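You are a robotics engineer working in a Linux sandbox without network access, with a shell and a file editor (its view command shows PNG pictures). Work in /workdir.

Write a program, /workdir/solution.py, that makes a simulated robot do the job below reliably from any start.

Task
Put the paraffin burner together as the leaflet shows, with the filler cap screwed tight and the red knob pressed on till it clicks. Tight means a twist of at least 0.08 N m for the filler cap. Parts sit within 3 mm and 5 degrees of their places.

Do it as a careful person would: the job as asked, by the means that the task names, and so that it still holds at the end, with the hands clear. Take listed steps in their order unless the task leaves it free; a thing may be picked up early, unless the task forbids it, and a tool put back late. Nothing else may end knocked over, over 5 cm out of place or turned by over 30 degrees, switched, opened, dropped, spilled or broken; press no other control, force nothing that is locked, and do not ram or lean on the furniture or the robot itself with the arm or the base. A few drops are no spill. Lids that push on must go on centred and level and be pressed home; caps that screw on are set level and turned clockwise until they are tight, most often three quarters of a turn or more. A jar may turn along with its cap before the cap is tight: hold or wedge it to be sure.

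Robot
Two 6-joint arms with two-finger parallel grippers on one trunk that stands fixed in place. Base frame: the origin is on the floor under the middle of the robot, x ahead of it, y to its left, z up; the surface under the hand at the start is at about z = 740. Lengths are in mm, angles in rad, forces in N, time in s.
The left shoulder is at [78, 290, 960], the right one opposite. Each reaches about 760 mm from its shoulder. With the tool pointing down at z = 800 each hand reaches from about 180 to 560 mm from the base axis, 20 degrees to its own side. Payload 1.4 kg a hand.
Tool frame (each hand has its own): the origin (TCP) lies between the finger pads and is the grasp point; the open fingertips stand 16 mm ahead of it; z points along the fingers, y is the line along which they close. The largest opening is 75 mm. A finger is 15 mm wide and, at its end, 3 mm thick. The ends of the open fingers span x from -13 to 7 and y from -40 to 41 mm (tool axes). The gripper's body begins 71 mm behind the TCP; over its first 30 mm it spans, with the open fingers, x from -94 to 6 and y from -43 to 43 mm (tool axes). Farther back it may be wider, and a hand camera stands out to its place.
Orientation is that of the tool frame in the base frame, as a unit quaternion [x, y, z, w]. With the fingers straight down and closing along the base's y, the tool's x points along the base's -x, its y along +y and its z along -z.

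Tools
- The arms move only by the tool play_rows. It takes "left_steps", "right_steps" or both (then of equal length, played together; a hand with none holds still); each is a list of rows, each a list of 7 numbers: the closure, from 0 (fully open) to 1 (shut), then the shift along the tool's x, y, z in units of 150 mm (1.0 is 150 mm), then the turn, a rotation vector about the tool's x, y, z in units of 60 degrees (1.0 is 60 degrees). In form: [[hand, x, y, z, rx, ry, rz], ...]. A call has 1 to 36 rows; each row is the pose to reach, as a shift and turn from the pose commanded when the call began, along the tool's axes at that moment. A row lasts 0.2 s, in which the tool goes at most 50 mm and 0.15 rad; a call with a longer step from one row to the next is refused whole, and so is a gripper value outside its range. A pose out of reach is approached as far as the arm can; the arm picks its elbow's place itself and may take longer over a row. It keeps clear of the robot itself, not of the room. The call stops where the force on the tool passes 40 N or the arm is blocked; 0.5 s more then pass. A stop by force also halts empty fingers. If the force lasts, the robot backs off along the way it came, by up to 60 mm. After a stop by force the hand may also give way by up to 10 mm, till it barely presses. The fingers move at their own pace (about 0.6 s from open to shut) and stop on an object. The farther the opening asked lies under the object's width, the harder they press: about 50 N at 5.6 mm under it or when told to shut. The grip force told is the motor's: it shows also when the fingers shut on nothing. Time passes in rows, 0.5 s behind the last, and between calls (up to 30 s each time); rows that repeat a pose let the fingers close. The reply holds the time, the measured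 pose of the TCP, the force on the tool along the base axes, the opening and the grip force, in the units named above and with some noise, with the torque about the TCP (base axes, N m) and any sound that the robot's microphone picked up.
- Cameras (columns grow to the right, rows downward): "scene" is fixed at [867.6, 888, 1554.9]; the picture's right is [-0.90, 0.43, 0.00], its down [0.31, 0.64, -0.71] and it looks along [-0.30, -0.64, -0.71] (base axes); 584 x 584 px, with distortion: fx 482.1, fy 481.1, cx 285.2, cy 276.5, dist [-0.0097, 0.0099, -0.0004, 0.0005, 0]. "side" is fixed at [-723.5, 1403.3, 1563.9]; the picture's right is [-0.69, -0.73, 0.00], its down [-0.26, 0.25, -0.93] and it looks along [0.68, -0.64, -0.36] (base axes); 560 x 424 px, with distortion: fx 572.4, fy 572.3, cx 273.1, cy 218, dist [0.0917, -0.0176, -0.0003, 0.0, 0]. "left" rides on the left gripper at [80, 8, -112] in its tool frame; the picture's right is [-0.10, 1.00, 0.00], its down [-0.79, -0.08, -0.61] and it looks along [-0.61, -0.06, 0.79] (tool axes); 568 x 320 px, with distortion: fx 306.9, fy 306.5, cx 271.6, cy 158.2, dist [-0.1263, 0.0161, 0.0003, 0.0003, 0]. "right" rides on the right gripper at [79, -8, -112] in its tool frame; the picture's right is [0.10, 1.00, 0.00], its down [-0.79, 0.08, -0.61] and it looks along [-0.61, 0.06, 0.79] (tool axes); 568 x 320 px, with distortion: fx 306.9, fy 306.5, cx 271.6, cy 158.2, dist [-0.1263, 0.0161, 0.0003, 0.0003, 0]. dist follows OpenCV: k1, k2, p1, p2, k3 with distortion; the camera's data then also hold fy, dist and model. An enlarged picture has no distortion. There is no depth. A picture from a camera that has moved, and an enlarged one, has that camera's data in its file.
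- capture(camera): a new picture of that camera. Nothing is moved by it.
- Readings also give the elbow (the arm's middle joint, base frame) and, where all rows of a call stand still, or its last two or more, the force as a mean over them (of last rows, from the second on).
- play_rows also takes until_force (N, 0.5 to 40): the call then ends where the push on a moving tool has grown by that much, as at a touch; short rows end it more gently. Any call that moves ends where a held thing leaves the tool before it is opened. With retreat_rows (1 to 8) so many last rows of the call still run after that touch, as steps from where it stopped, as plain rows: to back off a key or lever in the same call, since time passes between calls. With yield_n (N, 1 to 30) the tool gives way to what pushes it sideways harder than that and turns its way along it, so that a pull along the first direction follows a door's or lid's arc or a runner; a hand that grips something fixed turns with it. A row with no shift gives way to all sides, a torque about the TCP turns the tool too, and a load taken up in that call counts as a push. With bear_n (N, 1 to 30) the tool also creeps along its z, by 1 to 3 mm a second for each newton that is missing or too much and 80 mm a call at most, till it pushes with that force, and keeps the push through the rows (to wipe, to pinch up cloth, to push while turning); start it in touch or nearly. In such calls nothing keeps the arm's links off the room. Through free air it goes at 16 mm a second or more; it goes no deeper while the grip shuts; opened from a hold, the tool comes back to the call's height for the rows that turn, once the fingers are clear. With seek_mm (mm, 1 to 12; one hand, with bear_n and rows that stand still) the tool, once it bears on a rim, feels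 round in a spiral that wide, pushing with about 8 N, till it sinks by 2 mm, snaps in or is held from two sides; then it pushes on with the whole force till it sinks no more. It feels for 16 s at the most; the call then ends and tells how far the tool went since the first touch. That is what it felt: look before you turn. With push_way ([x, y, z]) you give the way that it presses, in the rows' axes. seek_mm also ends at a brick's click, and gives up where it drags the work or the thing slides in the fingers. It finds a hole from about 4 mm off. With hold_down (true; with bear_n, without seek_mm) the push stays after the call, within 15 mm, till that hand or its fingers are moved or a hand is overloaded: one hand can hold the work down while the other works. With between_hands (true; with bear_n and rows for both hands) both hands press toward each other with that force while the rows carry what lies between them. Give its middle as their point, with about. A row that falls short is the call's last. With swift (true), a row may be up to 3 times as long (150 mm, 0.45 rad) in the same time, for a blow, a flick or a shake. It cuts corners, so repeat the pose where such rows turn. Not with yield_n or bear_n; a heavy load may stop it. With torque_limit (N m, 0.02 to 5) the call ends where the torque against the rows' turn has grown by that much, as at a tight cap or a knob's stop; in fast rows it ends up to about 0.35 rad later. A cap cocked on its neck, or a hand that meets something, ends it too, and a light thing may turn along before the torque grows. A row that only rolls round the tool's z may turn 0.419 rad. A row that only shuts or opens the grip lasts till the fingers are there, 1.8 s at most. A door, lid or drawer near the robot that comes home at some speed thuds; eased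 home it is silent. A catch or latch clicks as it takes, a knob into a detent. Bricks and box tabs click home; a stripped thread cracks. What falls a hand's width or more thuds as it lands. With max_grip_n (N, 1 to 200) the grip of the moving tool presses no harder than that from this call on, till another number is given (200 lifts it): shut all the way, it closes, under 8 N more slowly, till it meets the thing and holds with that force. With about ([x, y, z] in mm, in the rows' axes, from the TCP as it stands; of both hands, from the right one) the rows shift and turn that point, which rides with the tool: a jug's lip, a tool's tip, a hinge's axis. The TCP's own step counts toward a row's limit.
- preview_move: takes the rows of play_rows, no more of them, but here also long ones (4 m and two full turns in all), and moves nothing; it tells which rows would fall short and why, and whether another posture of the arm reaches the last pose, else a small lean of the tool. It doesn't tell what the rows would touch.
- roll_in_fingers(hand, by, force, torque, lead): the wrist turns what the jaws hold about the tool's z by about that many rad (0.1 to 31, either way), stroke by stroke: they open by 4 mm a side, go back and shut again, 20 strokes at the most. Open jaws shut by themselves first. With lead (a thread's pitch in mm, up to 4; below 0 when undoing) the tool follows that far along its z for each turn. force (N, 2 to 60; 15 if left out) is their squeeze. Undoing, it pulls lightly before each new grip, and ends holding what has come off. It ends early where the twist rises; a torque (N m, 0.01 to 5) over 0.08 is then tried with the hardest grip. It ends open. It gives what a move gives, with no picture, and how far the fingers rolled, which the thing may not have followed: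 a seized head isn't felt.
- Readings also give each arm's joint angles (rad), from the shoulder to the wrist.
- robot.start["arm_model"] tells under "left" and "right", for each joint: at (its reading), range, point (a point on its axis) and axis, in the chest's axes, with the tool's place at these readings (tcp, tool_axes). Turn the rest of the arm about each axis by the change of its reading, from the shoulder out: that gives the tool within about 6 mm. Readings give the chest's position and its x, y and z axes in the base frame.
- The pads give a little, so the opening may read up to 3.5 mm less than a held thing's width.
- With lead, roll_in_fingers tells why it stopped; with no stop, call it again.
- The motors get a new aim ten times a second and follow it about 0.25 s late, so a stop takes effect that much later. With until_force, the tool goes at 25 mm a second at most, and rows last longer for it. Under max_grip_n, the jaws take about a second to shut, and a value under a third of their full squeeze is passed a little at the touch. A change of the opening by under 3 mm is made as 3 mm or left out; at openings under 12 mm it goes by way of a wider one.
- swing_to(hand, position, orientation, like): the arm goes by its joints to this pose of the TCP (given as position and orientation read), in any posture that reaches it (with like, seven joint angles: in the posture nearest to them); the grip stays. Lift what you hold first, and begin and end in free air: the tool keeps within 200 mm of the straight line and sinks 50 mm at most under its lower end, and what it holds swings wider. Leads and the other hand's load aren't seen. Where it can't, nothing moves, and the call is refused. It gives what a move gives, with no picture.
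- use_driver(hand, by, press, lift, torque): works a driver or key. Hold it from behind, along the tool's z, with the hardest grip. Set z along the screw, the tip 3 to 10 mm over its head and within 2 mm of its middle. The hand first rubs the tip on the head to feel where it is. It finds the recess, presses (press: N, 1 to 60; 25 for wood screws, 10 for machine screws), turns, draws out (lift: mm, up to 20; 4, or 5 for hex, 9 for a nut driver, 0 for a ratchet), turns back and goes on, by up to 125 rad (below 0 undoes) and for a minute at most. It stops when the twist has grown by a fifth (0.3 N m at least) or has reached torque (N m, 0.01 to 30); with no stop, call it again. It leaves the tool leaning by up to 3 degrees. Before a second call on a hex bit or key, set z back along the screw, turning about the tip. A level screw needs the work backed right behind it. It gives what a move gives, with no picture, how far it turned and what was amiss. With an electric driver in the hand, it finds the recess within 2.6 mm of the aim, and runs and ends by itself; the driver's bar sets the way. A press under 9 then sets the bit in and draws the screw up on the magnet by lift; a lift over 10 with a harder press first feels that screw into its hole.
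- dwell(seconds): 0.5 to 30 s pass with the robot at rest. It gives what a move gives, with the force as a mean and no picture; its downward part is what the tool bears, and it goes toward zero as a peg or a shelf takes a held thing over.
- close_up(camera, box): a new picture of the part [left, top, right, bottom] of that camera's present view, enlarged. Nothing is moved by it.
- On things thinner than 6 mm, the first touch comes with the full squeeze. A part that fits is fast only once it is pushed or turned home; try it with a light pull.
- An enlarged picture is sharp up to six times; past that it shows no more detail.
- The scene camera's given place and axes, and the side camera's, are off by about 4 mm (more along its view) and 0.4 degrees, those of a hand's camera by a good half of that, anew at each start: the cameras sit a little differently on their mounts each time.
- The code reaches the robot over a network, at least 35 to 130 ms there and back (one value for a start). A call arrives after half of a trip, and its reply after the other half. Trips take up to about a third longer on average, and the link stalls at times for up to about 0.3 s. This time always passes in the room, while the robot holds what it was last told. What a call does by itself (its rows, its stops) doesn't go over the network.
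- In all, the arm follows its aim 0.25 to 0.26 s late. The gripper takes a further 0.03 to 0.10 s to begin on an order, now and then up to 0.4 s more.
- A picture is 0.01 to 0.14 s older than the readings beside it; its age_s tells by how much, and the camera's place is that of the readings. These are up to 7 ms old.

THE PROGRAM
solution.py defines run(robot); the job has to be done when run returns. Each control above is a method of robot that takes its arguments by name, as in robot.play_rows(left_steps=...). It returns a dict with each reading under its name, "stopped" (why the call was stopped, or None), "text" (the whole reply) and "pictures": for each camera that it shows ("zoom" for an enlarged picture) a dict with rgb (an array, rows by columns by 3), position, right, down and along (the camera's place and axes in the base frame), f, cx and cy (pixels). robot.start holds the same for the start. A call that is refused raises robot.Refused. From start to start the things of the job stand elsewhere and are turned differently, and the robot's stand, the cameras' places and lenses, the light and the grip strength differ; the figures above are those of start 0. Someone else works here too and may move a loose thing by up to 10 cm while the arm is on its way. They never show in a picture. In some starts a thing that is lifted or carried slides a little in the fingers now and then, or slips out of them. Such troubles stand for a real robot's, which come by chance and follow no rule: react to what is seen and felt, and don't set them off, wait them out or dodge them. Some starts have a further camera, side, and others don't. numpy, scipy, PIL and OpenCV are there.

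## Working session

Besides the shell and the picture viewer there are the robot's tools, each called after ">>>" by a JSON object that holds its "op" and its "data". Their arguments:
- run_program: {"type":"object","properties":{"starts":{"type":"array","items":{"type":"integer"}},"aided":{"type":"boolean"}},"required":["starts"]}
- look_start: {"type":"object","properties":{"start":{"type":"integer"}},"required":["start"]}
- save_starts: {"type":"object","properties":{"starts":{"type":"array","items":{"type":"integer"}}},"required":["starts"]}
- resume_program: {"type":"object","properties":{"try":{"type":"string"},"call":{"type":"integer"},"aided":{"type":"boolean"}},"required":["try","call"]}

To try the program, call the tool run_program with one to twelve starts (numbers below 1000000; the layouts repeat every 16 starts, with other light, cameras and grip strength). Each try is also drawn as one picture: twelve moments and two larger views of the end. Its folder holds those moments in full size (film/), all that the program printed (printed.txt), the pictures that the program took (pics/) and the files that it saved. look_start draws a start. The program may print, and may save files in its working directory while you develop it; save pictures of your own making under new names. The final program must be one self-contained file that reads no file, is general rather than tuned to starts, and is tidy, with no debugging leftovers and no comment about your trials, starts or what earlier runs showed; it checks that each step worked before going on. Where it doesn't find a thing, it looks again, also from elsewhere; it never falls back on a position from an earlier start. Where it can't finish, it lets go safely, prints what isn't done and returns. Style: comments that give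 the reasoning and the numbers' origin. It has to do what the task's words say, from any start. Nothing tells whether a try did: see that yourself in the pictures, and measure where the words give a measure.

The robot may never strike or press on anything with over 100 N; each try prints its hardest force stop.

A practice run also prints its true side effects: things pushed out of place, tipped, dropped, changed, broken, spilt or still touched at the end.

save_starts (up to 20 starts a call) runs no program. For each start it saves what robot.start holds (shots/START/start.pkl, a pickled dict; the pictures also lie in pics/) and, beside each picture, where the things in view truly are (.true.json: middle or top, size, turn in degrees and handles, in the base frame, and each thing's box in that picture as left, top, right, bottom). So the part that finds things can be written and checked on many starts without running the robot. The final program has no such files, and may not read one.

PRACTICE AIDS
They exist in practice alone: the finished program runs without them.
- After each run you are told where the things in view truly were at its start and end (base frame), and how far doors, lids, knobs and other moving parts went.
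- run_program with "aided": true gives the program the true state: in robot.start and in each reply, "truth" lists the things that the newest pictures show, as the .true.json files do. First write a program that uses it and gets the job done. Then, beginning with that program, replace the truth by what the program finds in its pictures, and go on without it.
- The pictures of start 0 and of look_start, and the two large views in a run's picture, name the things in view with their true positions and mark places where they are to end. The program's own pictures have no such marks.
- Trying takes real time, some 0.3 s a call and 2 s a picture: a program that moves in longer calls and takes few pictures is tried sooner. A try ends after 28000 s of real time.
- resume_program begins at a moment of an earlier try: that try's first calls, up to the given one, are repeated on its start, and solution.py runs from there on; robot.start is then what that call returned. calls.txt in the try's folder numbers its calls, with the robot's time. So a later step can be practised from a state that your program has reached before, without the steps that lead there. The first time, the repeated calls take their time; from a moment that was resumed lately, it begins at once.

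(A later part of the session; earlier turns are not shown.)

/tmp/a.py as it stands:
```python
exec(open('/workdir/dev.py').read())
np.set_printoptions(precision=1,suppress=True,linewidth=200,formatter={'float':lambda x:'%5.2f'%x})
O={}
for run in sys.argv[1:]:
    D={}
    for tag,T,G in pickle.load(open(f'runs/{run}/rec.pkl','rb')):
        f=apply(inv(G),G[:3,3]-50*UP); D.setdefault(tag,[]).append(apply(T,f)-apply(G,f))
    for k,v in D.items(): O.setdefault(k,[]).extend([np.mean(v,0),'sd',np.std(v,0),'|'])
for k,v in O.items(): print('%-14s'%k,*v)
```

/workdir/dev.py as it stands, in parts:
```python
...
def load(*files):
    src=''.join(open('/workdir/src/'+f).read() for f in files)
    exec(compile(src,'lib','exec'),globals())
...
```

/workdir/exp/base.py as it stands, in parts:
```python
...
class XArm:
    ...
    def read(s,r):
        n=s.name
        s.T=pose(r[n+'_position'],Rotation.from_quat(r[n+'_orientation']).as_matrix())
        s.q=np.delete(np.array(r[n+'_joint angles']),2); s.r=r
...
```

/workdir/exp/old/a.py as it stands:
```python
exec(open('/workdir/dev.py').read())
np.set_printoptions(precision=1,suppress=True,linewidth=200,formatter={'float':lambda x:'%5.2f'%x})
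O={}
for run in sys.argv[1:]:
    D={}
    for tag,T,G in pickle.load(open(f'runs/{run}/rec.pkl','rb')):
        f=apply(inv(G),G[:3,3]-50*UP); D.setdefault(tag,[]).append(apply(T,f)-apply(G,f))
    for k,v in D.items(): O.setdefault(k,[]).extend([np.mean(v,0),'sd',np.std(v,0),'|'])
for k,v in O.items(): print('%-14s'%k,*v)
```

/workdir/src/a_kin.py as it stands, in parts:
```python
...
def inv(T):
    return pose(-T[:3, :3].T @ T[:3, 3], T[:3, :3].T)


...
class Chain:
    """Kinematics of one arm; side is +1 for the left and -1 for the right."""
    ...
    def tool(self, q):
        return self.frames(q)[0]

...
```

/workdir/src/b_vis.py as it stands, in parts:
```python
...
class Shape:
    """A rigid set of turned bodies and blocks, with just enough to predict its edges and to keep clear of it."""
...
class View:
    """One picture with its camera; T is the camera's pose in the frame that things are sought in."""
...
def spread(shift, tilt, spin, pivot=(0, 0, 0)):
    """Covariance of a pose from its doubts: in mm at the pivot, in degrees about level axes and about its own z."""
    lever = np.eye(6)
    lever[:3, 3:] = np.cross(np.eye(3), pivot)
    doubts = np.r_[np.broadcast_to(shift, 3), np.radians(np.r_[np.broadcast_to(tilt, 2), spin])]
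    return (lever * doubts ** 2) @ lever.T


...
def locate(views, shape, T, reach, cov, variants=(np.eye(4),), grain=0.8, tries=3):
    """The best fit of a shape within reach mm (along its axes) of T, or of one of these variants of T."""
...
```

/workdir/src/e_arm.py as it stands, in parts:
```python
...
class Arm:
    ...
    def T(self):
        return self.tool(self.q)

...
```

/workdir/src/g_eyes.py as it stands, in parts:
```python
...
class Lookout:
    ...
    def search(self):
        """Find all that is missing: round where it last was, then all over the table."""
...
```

```bash
cd /workdir && python3 /tmp/a.py 018_start48 018_start57; python3 /tmp/g.py; cat dev.py | head -40; tail -3 runs/016_start48/log.txt | cut -c1-200
```

```text
far wob24      [-0.11  0.30 -0.05] sd [ 0.34  0.40  0.79] | [ 0.15  0.44 -0.73] sd [ 0.33  0.33  1.52] |
far wob24 end  [-0.41  0.32 -0.64] sd [ 0.45  0.34  1.19] | [-0.44  0.31 -0.68] sd [ 0.73  0.56  2.22] |
far wob12      [-0.16  0.40 -0.84] sd [ 0.27  0.41  1.28] | [ 0.27  0.22 -1.31] sd [ 0.43  0.48  1.11] |
far wob12 end  [-0.01 -0.04 -0.61] sd [ 0.55  0.58  1.60] | [-0.25 -0.08 -1.56] sd [ 0.76  0.76  2.15] |
far joint      [-0.17  0.32 -0.21] sd [ 0.42  0.37  1.06] | [ 0.29  0.27 -1.01] sd [ 0.60  0.52  0.97] |
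far joint end  [-0.32  0.23 -0.83] sd [ 0.32  0.59  1.50] | [-0.79  0.29 -2.00] sd [ 0.48  0.63  1.32] |
far same       [-0.46  0.85 -3.01] sd [ 0.42  0.44  1.05] | [-0.77  0.74 -2.93] sd [ 0.69  0.47  0.98] |
far same end   [-0.55  0.70 -2.80] sd [ 0.52  0.39  0.76] | [-0.69  0.17 -3.05] sd [ 0.54  0.55  1.29] |
far big        [-0.28  0.23 -0.70] sd [ 0.36  0.24  1.15] | [ 0.44  0.34 -0.88] sd [ 0.38  0.60  1.25] |
far big end    [-0.56  0.16 -0.97] sd [ 0.54  0.28  1.57] | [-0.71  0.49 -1.94] sd [ 0.57  0.45  1.24] |
far along end  [-0.45  0.56 -0.76] sd [ 0.42  0.30  1.46] | [-0.17 -0.02 -1.12] sd [ 0.82  0.45  0.85] |
mid wob24      [-0.32  0.16 -0.94] sd [ 0.57  0.42  0.77] | [ 0.18  0.29 -1.37] sd [ 0.36  0.28  0.58] |
mid wob24 end  [-0.18  0.12  0.69] sd [ 0.27  0.33  0.63] | [-0.70  0.22 -0.17] sd [ 0.72  0.22  1.01] |
mid wob12      [-0.35  0.11 -1.02] sd [ 0.37  0.37  0.51] | [ 0.33  0.48 -1.86] sd [ 0.42  0.52  0.61] |
mid wob12 end  [ 0.03  0.42  0.43] sd [ 0.70  0.49  1.04] | [-0.42  0.19 -1.06] sd [ 0.43  0.58  0.78] |
mid joint      [-0.28  0.37 -1.03] sd [ 0.39  0.38  0.58] | [ 0.08  0.22 -2.01] sd [ 0.44  0.41  0.71] |
mid joint end  [ 0.10  0.17  0.91] sd [ 0.31  0.61  0.64] | [-0.54  0.16 -0.60] sd [ 0.42  0.48  1.06] |
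mid same       [-0.25  0.08 -0.23] sd [ 0.47  0.65  0.75] | [-0.66  0.10 -1.37] sd [ 0.29  0.52  0.46] |
mid same end   [-0.43  0.15 -0.74] sd [ 0.37  0.70  0.49] | [-0.79 -0.19 -1.69] sd [ 0.47  0.59  1.10] |
mid big        [-0.31  0.26 -0.50] sd [ 0.33  0.45  0.64] | [ 0.30  0.17 -1.08] sd [ 0.47  0.47  0.53] |
mid big end    [-0.20  0.09  0.89] sd [ 0.44  0.49  0.87] | [-0.34  0.13 -0.32] sd [ 0.39  0.27  0.57] |
mid along end  [-0.18  0.24  0.07] sd [ 0.33  0.49  0.82] | [-0.09  0.18 -1.13] sd [ 0.37  0.78  0.68] |
016_start57 left
   fingers [-1.9 -3.7 -0.6  0.   0.   0. ] 0.7264819088304707
max    cost 218 of 216 {'off': array([-0.5, -0.1,  0.6, -5.7,  2.2, -4. ]), 'base': array([-0. ,  0. , -0. ,  0.1,  0.3,  0.1]), 'c': array([-19.6, -13.8,   7.3]), 'm': array([130.8])}
max    cost 198 of 216 {'cam': array([-0.1, -1.9,  0.6, -0.3, -0.1, -0. ]), 'off': array([-0.6, -0.5,  0.4, -5.2,  2.2, -3.9]), 'base': array([-0. ,  0. , -0. ,  0.2,  0.6,  0.1]), 'c': array([-19.2, -14.9,   7.8]), 'm': array([126.3])}
016_start57 right
   fingers [-2.2 -1.   0.5  0.   0.   0. ] 0.7155346898450465
max    cost 281 of 414 {'off': array([-0.2,  1.4,  0.4, -1. ,  0.9,  0.4]), 'base': array([-0. , -0. , -0. , -0. , -1.1, -0.1]), 'c': array([-4.9,  2.7,  3.8]), 'm': array([100.])}
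max    cost 270 of 414 {'cam': array([-0.5, -0.5, -1.3,  0. , -0.1,  0. ]), 'off': array([-0.2,  1.4,  0.3, -0.9,  0.9,  0.4]), 'base': array([-0. , -0. ,  0. , -0. , -1.1, -0. ]), 'c': array([-5. ,  4.1,  3.5]), 'm': array([100.])}
016_start48 left
   fingers [-0.5 -0.1  1.5  0.   0.   0.1] 0.6846989443186177
max    cost 136 of 324 {'off': array([ 0.4,  1. ,  0. ,  1. ,  3.4, -1.4]), 'base': array([-0. ,  0. , -0. , -0.2, -1.4, -0.1]), 'c': array([ 3.6, -8. , -4.2]), 'm': array([100.])}
max    cost 100 of 324 {'cam': array([ 0.4,  0.4,  0.1, -0.2,  0.2,  0.1]), 'off': array([ 0.7,  0.3, -0. ,  1.2,  3.4, -1.4]), 'base': array([ 0. ,  0. , -0. , -0.2, -0.6, -0.2]), 'c': array([ 3.8, -5.5, -4.3]), 'm': array([100.])}
016_start48 right
   fingers [-0.5  2.6 -6.4  0.   0.  -0. ] 0.7383456062482372
max    cost 178 of 366 {'off': array([-0.2,  1.1,  0.3, -5.2, -1.8,  0.4]), 'base': array([-0. , -0. , -0. , -0.1, -0.8, -0.1]), 'c': array([-16.1,  -4.1,   7. ]), 'm': array([142.3])}
max    cost 155 of 366 {'cam': array([ 0.5, -0.6, -0.9,  0.1,  0.1, -0. ]), 'off': array([ 0.2,  1.2,  0.4, -5.3, -1.8,  0.5]), 'base': array([-0. , -0. ,  0. ,  0.1, -0.8,  0.1]), 'c': array([-10. ,  -8.6,   7.2]), 'm': array([117.5])}
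import pickle, glob, json, time, sys
def load(*files):
    src=''.join(open('/workdir/src/'+f).read() for f in files)
    exec(compile(src,'lib','exec'),globals())
load('a_kin.py','b_vis.py','c_parts.py','d_cal.py')
np.set_printoptions(precision=2,suppress=True,linewidth=200)
def draw(view,items,scale=1,gamma=.7,crop=None):
    im=(255*(view.rgb[:,:,::-1]/255.)**gamma).astype(np.uint8)
    im=cv2.resize(im,None,fx=scale,fy=scale,interpolation=cv2.INTER_CUBIC)
    al=[]
    for it in items:
        shape,T=it[:2]; col=it[2] if len(it)>2 else (255,0,255)
        uv=view.edges(shape,T,2.0)[1]; al.append(uv)
        for u,v in (uv+.5)*scale-.5: cv2.circle(im,(int(round(u*4)),int(round(v*4))),3,col,-1,cv2.LINE_AA,2)
    if crop and len(np.vstack(al)):
        a=np.vstack(al)*scale; c=(a.min(0)+a.max(0))/2; h=(a.max(0)-a.min(0)).max()*.56
        s=crop/2/h
        im=cv2.warpAffine(im,np.array([[s,0,crop/2-c[0]*s],[0,s,crop/2-c[1]*s]]),(crop,crop),flags=cv2.INTER_AREA)
    return im
def grid(ims,n,name='a'):
    h=max(i.shape[0] for i in ims); w=max(i.shape[1] for i in ims)
    ims=[np.pad(i,((0,h-i.shape[0]),(0,w-i.shape[1]),(0,0))) for i in ims]
    while len(ims)%n: ims.append(ims[0]*0)
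    cv2.imwrite(f'/workdir/v/{name}.png',np.vstack([np.hstack(ims[i:i+n]) for i in range(0,len(ims),n)]))
def pics(run): return [l for l in pickle.load(open(f'/workdir/runs/{run}/log.pkl','rb')) if l['kind']=='pic']
def tpose(t): return pose([t["centre"][0],t["centre"][1],t["foot_top_z"][0]],yawed(np.radians(t["yaw"]+(30 if "tank" in t["name"] or "stand" in t["name"] else 0))))
def locate0(view,shape,T,reach=30,cov=None,scales=(-.06,0,.06),spins=(0,),grain=1.2,top=4,**kw):
    cov=spread(20,5,5) if cov is None else cov
    eye=view.T[:3,3]; C=[]
    for s in scales:
      for sp in spins:
        T1=T@pose(R=yawed(sp)); T1[:3,3]+=s*(T[:3,3]-eye)
        for sc,a,b,mid in slide(view,shape,T1,reach,grain,2):
            T2=T1.copy(); T2[:3,3]+=(b-a)*np.linalg.norm(mid-eye)
            R=rot(np.cross(a,b)); T3=pose(eye+R@(T1[:3,3]-eye),R@T1[:3,:3])
            C.append((sc,T3))
    C.sort(key=lambda c:-c[0])
    F=[refine([view],shape,c[1],T,cov,reaches=(4,2.5,1.5,1,.6,.4,.4),**kw) for c in C[:top]]
    return max(F,key=lambda f:f.support)
def bundle(make,par,free,obs,reach=.5,iters=6,verbose=True,prior=None):
[ 2248|4697] #158 no tank 0.24 744 [-2.43  0.93  0.42]
[ 2248|4697] #159 after pot stand 0.5 848 [-0.43 -0.2  -0.54] [ 0.3  -0.33]
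[ 2248|4698] TRUTH ((array([0., 0., 0.]), 0), 'tank', array([502., 240.]), -144)
```

```bash
cd /workdir && cat lg.sh; grep -n "plan\|TRUTH\|TROUBLE" runs/016_start48/log.txt | cut -c1-170; python3 - <<'E'
import collections,re
c=collections.Counter()
for l in open('/workdir/runs/016_start48/calls.txt'):
    m=re.search(r'(play_rows|capture|close_up|swing_to)',l)
    if m: c[m.group(1)]+=1
print(c)
E
du -sh runs; df -h /workdir | tail -1; free -m
```

```text
#!/bin/sh
# usage: lg.sh RUN pattern [width]
grep -E "$2" /workdir/runs/$1/log.txt | sed 's/np.float64//g; s/array//g; s/  */ /g; s/\[ /[/g; s/|[ 0-9]*\]/]/' | cut -c1-${3:-170}
47:[  300|1033] plan knob 3.57 left 0.0 direct takes 2.97 mounts 0.6 direct 3.57
95:[  417|1219] TRUTH ((array([0.43, 0.24, 0.  ]), 0), 'tank', array([503., 240.]), -145)
96:[  417|1221] plan filler cap 5.31 left 10.0 direct takes 3.54 mounts 1.57 direct 5.31
261:[  802|2001] TRUTH ((array([-0.59,  0.01,  0.  ]), 0), 'tank', array([502., 240.]), -144)
262:[  802|2003] plan wick 2.31 left 20.0 direct takes 1.06 mounts 0.95 direct 2.31
298:[  900|2147] TRUTH ((array([0., 0., 0.]), 0), 'tank', array([502., 240.]), -144)
299:[  900|2150] plan collar 5.69 left 20.0 direct takes 2.84 mounts 1.83 direct 5.69
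345:[ 1038|2336] TRUTH ((array([-0.22,  1.4 ,  0.  ]), 0), 'tank', array([502., 240.]), -144)
346:[ 1038|2337] plan narrow tube 5.34 left 52.0 direct takes 0.84 mounts 0.17 direct 5.34
392:[ 1176|2566] TRUTH ((array([-0.81,  0.59,  0.  ]), 0), 'tank', array([502., 240.]), -144)
393:[ 1176|2567] plan wide tube 1.39 left 20.0 direct takes 0.68 mounts 0.63 direct 1.39
440:[ 1315|2789] TRUTH ((array([0.37, 2.21, 0.  ]), 0), 'tank', array([502., 240.]), -144)
441:[ 1315|2793] plan jacket 11.4 right 68.0 direct takes 2.12 mounts 1.19 direct 11.4
501:[ 1474|3189] TRUTH ((array([2.79, 0.44, 0.  ]), 0), 'tank', array([502., 240.]), -144)
502:[ 1474|3190] plan spreader 8.94 left 28.0 direct takes 3.54 mounts 3.62 direct 8.94
544:[ 1604|3470] TRUTH ((array([-0.81,  0.59,  0.  ]), 0), 'tank', array([502., 240.]), -144)
545:[ 1604|3472] plan leg 2.51 left 36.0 direct takes 0.94 mounts 0.51 direct 2.51
589:[ 1768|3786] TRUTH ((array([0.18, 0.48, 0.  ]), 0), 'tank', array([502., 240.]), -144)
590:[ 1768|3788] plan leg 4.44 left 52.0 direct takes 0.91 mounts 0.46 direct 4.44
637:[ 1924|4072] TRUTH ((array([0.02, 0.48, 0.  ]), 0), 'tank', array([502., 240.]), -144)
638:[ 1924|4073] plan leg 5.78 left 60.0 direct takes 0.98 mounts 0.12 direct 5.78
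690:[ 2080|4362] TRUTH ((array([-0.43,  0.43,  0.  ]), 0), 'tank', array([502., 240.]), -144)
691:[ 2080|4363] plan pot stand 7.34 left 20.0 direct takes 6.28 mounts 0.82 direct 7.34
736:[ 2248|4698] TRUTH ((array([0., 0., 0.]), 0), 'tank', array([502., 240.]), -144)
Counter({'play_rows': 651, 'close_up': 247, 'capture': 41, 'swing_to': 2})
1.3G	runs
/dev/vda        252G  2.8G   79G   4% /
               total        used        free      shared  buff/cache   available
Mem:            3984         354        3535          13         320        3629
Swap:              0           0           0
```

```bash
cd /workdir && grep -h -A1 "after \(jacket\|wide\|collar\|narrow\|spreader\)" runs/01[1-6]*/log.txt | grep -v "^--" | sed 's/np.float64//g; s/array//g; s/  */ /g; s/\[ /[/g; s/|[ 0-9]*\]/]/' | paste - - | cut -c1-190; sed -n 455,500p runs/016_start48/log.txt | sed 's/np.float64//g; s/array//g; s/  */ /g; s/\[ /[/g; s/|[ 0-9]*\]/]/' | cut -c1-170
```

```text
[836] #73 after collar 0.46 549 [-0.6 0.37 -0.28] [0.32 0.15]	[836] TRUTH ((([0.53, 0.85, 0. ]), 0), 'tank', ([499., 243.]), -148)
[943] #84 after narrow tube 0.44 283 [-0.28 0.06 0.12] [0.44 -0.14]	[943] TRUTH ((([0., 0., 1.]), 0), 'tank', ([499., 243.]), -148)
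[1002] #94 after wide tube 0.53 400 [-0.36 -0.23 0.09] [0.29 0.12]	[1002] TRUTH ((([0., 0., 0.]), 0), 'tank', ([499., 243.]), -148)
[788] #64 after collar 0.5 538 [-0.24 -0.3 0.14] [0.27 0.28]	[788] TRUTH ((([-1.08, -0.91, 0. ]), 0), 'tank', ([490., 311.]), -85)
[877] #73 after narrow tube 0.45 278 [0.12 0.12 1.05] [0.16 -0.73]	[877] TRUTH ((([-0.09, -1. , 1. ]), 0), 'tank', ([490., 311.]), -85)
[956] #84 after wide tube 0.54 441 [0.21 0.96 -0.23] [-0.13 -0.46]	[956] TRUTH ((([0.09, 1. , 0. ]), 0), 'tank', ([490., 311.]), -85)
[1093] #96 after jacket 0.51 347 [-0.62 0.14 0.1 ] [0.14 0.06]	[1093] TRUTH ((([-0.91, 1.08, 0. ]), 0), 'tank', ([490., 311.]), -85)
[1291] #115 after spreader 0.57 198 [-0.08 -0.64 0.58] [0.1 0.23]	[1291] TRUTH ((([-1.08, -0.91, 1. ]), 0), 'tank', ([490., 311.]), -85)
[1038] #70 after collar 0.54 569 [0.12 1.44 -0.21] [-0.01 0.11]	[1038] TRUTH ((([-0.22, 1.4 , 0. ]), 0), 'tank', ([502., 240.]), -144)
[1176] #82 after narrow tube 0.6 286 [0.54 0.15 0.1 ] [0.39 -0.27]	[1176] TRUTH ((([-0.81, 0.59, 0. ]), 0), 'tank', ([502., 240.]), -144)
[1315] #93 after wide tube 0.73 240 [0.78 0.95 0.27] [0.09 -0.23]	[1315] TRUTH ((([0.37, 2.21, 0. ]), 0), 'tank', ([502., 240.]), -144)
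[1474] #106 after jacket 0.43 299 [2.27 0.77 -0.62] [-0.17 -0.09]	[1474] TRUTH ((([2.79, 0.44, 0. ]), 0), 'tank', ([502., 240.]), -144)
[1604] #117 after spreader 0.7 205 [-2.44 0.28 -0.01] [0.03 -0.01]	[1604] TRUTH ((([-0.81, 0.59, 0. ]), 0), 'tank', ([502., 240.]), -144)
[1261] #77 after collar 0.55 583 [1.3 -0.99 -0.16] [-0.11 -0.17]	[1261] TRUTH ((([0.46, -1.34, 0. ]), 0), 'tank', ([567., 281.]), -64)
[1922] #130 after narrow tube 0.54 276 [-0.26 -0.06 0.38] [-0.34 0.03]	[1922] TRUTH ((([-0., 0., 0.]), 0), 'tank', ([567., 281.]), -64)
[2072] #146 after wide tube 0.58 243 [1.88 -0.58 0.03] [-0.06 0.05]	[2072] TRUTH ((([2.24, 0.02, 0. ]), 0), 'tank', ([567., 281.]), -64)
[2341] #163 after jacket 0.52 364 [1.89 -1.36 -0.54] [-0.1 0.38]	[2341] TRUTH ((([1.36, -1.78, 0. ]), 0), 'tank', ([567., 281.]), -64)
[2486] #174 after spreader 0.42 218 [0. 1.16 0.56] [0.32 -0.45]	[2486] TRUTH ((([1.34, 0.46, 0. ]), 0), 'tank', ([567., 281.]), -64)
[1388] #99 sight jacket 0.13 22 [-4.2 3.09 3.78] 0.58 450 [-0.27 0.35 -0.05] | part 0.44 183 dhold [2.12 0.13 -9.11 -0.27 -1.34 0. ]
[1388] off [1.18 3.53 4.73] tilt [0.12 -0.33] sd [0.35 1.04 0.45 0.46 0.36 0.01]
[1394] settle 7 [-1.08 0.06 -1.72] e [-0.66 21.63 -20.34 14.65 -6.3 1.79] lag [2.6 -18.31 3.09 -22.63 4.13 0.21]
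[1397] settle 0 [0.9 -0.69 -0.31] e [-0.35 -2.54 7.02 -5.52 2.98 -3.06] lag [2.95 -15.77 -3.93 -17.11 1.15 3.28]
[1400] settle 0 [2.16 -1.41 -1.23] e [-5.39 8.73 -14.36 8.58 -8.94 -4.55] lag [8.33 -24.5 10.44 -25.69 10.09 7.82]
[1403] settle 0 [-0.81 -0.22 0.1 ] e [1.45 4.7 -13.62 13.87 5.8 5.85] lag [6.88 -29.2 24.06 -39.56 4.3 1.98]
[1406] settle 0 [-0.08 -0.01 -1.98] e [-1.62 -7.37 23.88 -18.56 -7.15 -1.65] lag [8.5 -21.83 0.18 -21. 11.45 3.63]
[1406] #100 no tank 0.0 1 [0. 0. 0.]
[1406] #101 sight jacket 0.0 1 [0. 0. 0.] 0.54 302 [-0.22 0.34 -0.13] | part 0.5 185 dhold [1.22 -0.27 -9.84 -0.12 -0.19 0. ]
[1406] off [-0.81 1. 2.73] tilt [0.29 0.02] sd [0.31 0.82 0.42 0.41 0.31 0.01]
[1410] settle 7 [-0.37 0.59 6.45] e [1.36 -2.38 7.96 -6.97 1.53 -0.03] lag [7.25 -17.98 -12.94 -10.83 6.84 2.53]
[1413] settle 0 [-0.5 -0.07 2.97] e [1.72 -5.87 1.45 2.03 3.97 -1.32] lag [5.53 -12.11 -14.39 -12.86 2.87 3.85]
[1416] settle 0 [0.08 0.55 -1.43] e [-0.61 15.15 -27.49 16.95 -4.2 -0.95] lag [6.13 -27.27 13.1 -29.8 7.07 4.8 ]
[1419] settle 0 [-0.57 0.6 0.92] e [1.72 -5.87 10.45 -7.97 2.97 1.68] lag [4.41 -21.4 2.64 -21.83 4.1 3.12]
[1422] settle 0 [-0.78 -0.28 0.88] e [0.6 -0.05 -5.59 8.26 0.86 1.62] lag [3.82 -21.34 8.24 -30.09 3.24 1.49]
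[1422] #102 no tank 0.0 0 [-0. 0. 0.]
[1422] #103 sight jacket 0.0 0 [-0. 0. 0.] 0.54 318 [-0.2 0.32 -0.18] | part 0.45 186 dhold [1.67 0.05 -10.21 0.02 -0.02 -0. ]
[1422] off [-0.2 -0.67 5.41] tilt [-0.18 0.12] sd [0.32 1.08 0.43 0.41 0.32 0.01]
[1422] at [0.36 0.6 91.41] tilt [0.15 -0.16] push 0 F [5.8 6.9 0.4] dq [4.06 -25.27 11.63 -29.8 3.39 0.23] w 58.3
[1425] at [0.6 1.21 90.77] tilt [-0.1 -0.08] push 0 F [5.5 6.5 0.7] dq [3.25 -30.78 32.3 -43.25 6.51 0.12] w 58.3
[1426] at [0.96 0.69 88.03] tilt [-0.33 -0.17] push 0 F [4.2 5.7 0.2] dq [4.48 -25.92 23.12 -34.93 7.61 -1.31] w 58.3
[1427] at [2.09 0.52 87.31] tilt [-0.61 -0.18] push 0 F [2.8 1. -0.4] dq [4.33 -27.75 30.52 -35.51 5.7 -2.31] w 58.3
[1432] at [-7.49 1.78 74.19] tilt [2.08 0.01] push 2 F [-3.3 -4.3 -1.8] dq [0.2 -5.05 7.48 -15.46 -2.67 -1.9 ] w 58.3
[1433] at [-0.52 0.62 61.52] tilt [0.07 -0.02] push 0 F [-2.6 -3. -1.7] dq [2.45 -23.3 2.34 -23.77 -0.3 -1.8 ] w 58.3
[1435] at [0.55 0.8 59.39] tilt [-0.67 -0.02] push 0 F [4.8 6. -0.5] dq [2.22 -11.26 -1.57 -18.91 -0.5 -1.92] w 58.3
[1436] at [0.11 0.8 56.25] tilt [-0.5 -0.02] push 0 F [1.4 1.1 0.5] dq [2.21 -12.43 -0.89 -21.42 -0.52 -1.93] w 58.3
[1437] at [-0.06 0.56 53.39] tilt [-0.67 -0.02] push 0 F [0.9 1.2 -1.5] dq [2.63 -7.26 -12.18 -12.29 -0.14 -1.73] w 58.3
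[1438] at [-0.17 1.17 51.78] tilt [-0.61 -0.02] push 0 F [0.6 -0.4 -0.6] dq [1.6 -7.14 -6.58 -19.02 -1.05 -2.21] w 58.3
[1439] at [0.38 0.98 51.93] tilt [-0.78 -0.02] push 0 F [-0.2 -0.9 0.7] dq [1.94 -6.23 -3.86 -19.65 -0.75 -2.05] w 58.3
[1440] at [0.51 0.53 50.03] tilt [-0.84 -0.01] push 0 F [0.2 0.5 -0.9] dq [2.72 -5.3 -2.69 -20.74 -0.06 -1.7 ] w 58.3
[1441] at [1.16 0.7 51.09] tilt [-1.01 -0.01] push 0 F [-0.6 -0.1 -0.8] dq [2.46 -4.28 4.62 -26.07 -0.28 -1.81] w 58.3
[1446] at [-4. 1.24 35.95] tilt [1.05 0.24] push 2 F [-4.4 -5.2 -0.6] dq [-0.45 -7.94 8.5 4.63 -6.57 0.74] w 58.3
[1447] at [0.88 0.72 34.75] tilt [-0.84 0.2 ] push 0 F [-4.9 -5.9 -1.1] dq [0.84 -6.18 1.72 -24.28 -4.95 0.35] w 58.3
[1448] at [0.95 0.65 35.15] tilt [-0.84 0.2 ] push 0 F [0.7 -0.4 -0.6] dq [0.99 -5.16 6.14 -29.72 -4.81 0.41] w 58.3
[1453] at [-2.99 1.24 21.7 ] tilt [0.13 0.26] push 2 F [5.1 4.9 -2.4] dq [0.07 3.09 -19.32 37.29 -4.18 1.99] w 58.3
[1454] at [0.69 1.45 22. ] tilt [-0.96 0.07] push 0 F [-5.3 -4.3 -0.9] dq [1.61 -0.53 -4.97 -21.24 1.75 0.69] w 58.3
[1459] at [-3.32 1.62 7.13] tilt [0.48 0.06] push 2 F [-2.4 -3.2 -1.3] dq [-0.18 -3.99 -6.6 25.65 -5.07 -2.11] w 58.3
[1460] at [2.45 -0.14 10.09] tilt [-1.19 0.03] push 0 F [0.9 0.3 -0.2] dq [3.24 -2.98 7.01 -26.77 -1.58 -1.49] w 58.3
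[1465] at [-1.18 0.93 0.31] tilt [0.19 0.22] push 2 F [2.6 3.5 -1.1] dq [0.54 -6.48 14.7 11.99 -4.47 1.22] w 58.3
[1465] #104 sight jacket 0.59 98 [-0.11 1.85 2.96] 0.49 426 [-0.23 0.82 -0.33] | part 0.43 210 dhold [1.38 2.12 -4.06 0.67 -0.76 -0. ]
[1465] off [2.99 -0.16 -82.84] tilt [0.39 0.57] sd [0.2 0.15 0.22 0.26 0.46 0.01]
[1465] at [-2.85 0.9 3.16] tilt [-0.52 -0.45] push 0 F [2.6 3.5 -1.1] dq [2.11 -6.87 13.56 14.11 -2.92 0.52] w 58.3
[1468] at [-2.79 0.3 0.29] tilt [0.38 -0.24] push 0 F [-2.2 -2.2 0.4] dq [2.51 7.01 0.81 6.39 -2.49 -3.82] w 58.3
[1468] #105 sight jacket 0.65 114 [0.47 1.77 2.98] 0.48 415 [-0.21 0.86 -0.31] | part 0.6 163 dhold [0.31 0. -0.86 0.11 -1.47 0. ]
[1468] off [2.47 -0.17 -85.75] tilt [1.09 0.76] sd [0.19 0.16 0.15 0.26 0.32 0.01]
[1474] #106 after jacket 0.43 299 [2.27 0.77 -0.62] [-0.17 -0.09]
```

```bash
cd /workdir && ls shots | tr '\n' ' '; cat > /tmp/f2.py <<'E'
exec(open('/workdir/dev.py').read())
np.set_printoptions(precision=1,suppress=True,linewidth=200)
def chains(*cs): return Shape(lines=[np.r_[a,b]*[1,s,1,1,s,1] for c in cs for a,b in zip(c,c[1:]) for s in (1,-1)])
JAWS=chains([(-10.8,37.5,8),(-25,37.5,-12),(-32.6,37.5,-25)],[(6.4,38,14.5),(6.4,39.5,14.5)],[(7.4,40.2,13),(7.4,41.3,0),(7.4,45.2,-15),(7.4,51.2,-30),(7.4,61,-54)])
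s0=pickle.load(open('shots/0/start.pkl','rb'))
for run in sorted(glob.glob('runs/01[1456]_*')):
  o=[]
  for name in ('left','right'):
    ch=Chain(1 if name=='left' else -1); M=inv(ch.tool(np.delete(s0[name+'_joint angles'],2)))@View(s0['pictures'][name]).T
    R=[]
    for f in sorted(glob.glob(f'{run}/pics/0*_{name}.png'))[:6]:
        j=json.load(open(f[:-4]+'.json')); j['rgb']=cv2.imread(f)[:,:,::-1]; v=View(j); v.T=M
        fit=locate([v],JAWS,np.eye(4),10,spread(5,.01,.01)); R.append(np.r_[fit.T[:3,3],fit.support*10])
    R=np.array(R)
    if len(R): o+=[R[0],'dev',np.abs(R-np.median(R,0))[:,:3].max(0),'%.2f'%(R[:,3].min()/10),'|']
  print(run[5:],*o)
E
python3 /tmp/f2.py
```

```text
0 1 10 11 12 13 14 15 2 3 4 5 6 7 8 9 011_start17
011_start19
011_start20
011_start21
011_start22
011_start25
011_start29
011_start31
014_start32
014_start33
014_start35
014_start37
014_start41
014_start43
015_start32
015_start34
015_start39
015_start42
016_start48 [ 0.8  0.6 -1.3  6.6] dev [0.1 0.1 0.1] 0.64 | [-1.8  0.6  6.6  7.4] dev [0.1 0.  0.2] 0.62 |
016_start49 [-2.1 -0.1 -0.4  7.1] dev [0.1 0.  0.3] 0.65 | [ 1.3 -0.2  4.2  7.3] dev [0.  0.  0.2] 0.61 |
016_start50 [-1.3 -1.   2.3  7.4] dev [0.  0.  0.3] 0.65 | [2.9 1.8 1.5 6.6] dev [0.  0.  0.4] 0.54 |
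016_start51 [-0.6 -0.8 -5.9  6.6] dev [0.1 0.  0.4] 0.66 | [-0.8 -0.1  4.3  7.5] dev [0.1 0.  0.5] 0.66 |
016_start53 [-2.4  0.4  1.4  7.5] dev [0.1 0.  0.4] 0.59 | [-2.4  1.7  4.1  7.2] dev [0.  0.  0.2] 0.59 |
016_start54 [-0.8 -0.3 -2.3  7. ] dev [0.  0.  0.2] 0.64 | [-1.1  0.6 -2.4  6.9] dev [0.  0.  0.1] 0.61 |
016_start55 [-0.2 -1.1 -2.   6.7] dev [0.1 0.1 0.1] 0.66 | [ 1.6  2.5 -1.5  6.8] dev [0.  0.  0.1] 0.59 |
016_start57 [-3.5  1.6 -1.9  7.1] dev [0.  0.1 0.2] 0.66 | [-0.3  2.3 -1.   7.1] dev [0.1 0.  0.2] 0.59 |
```

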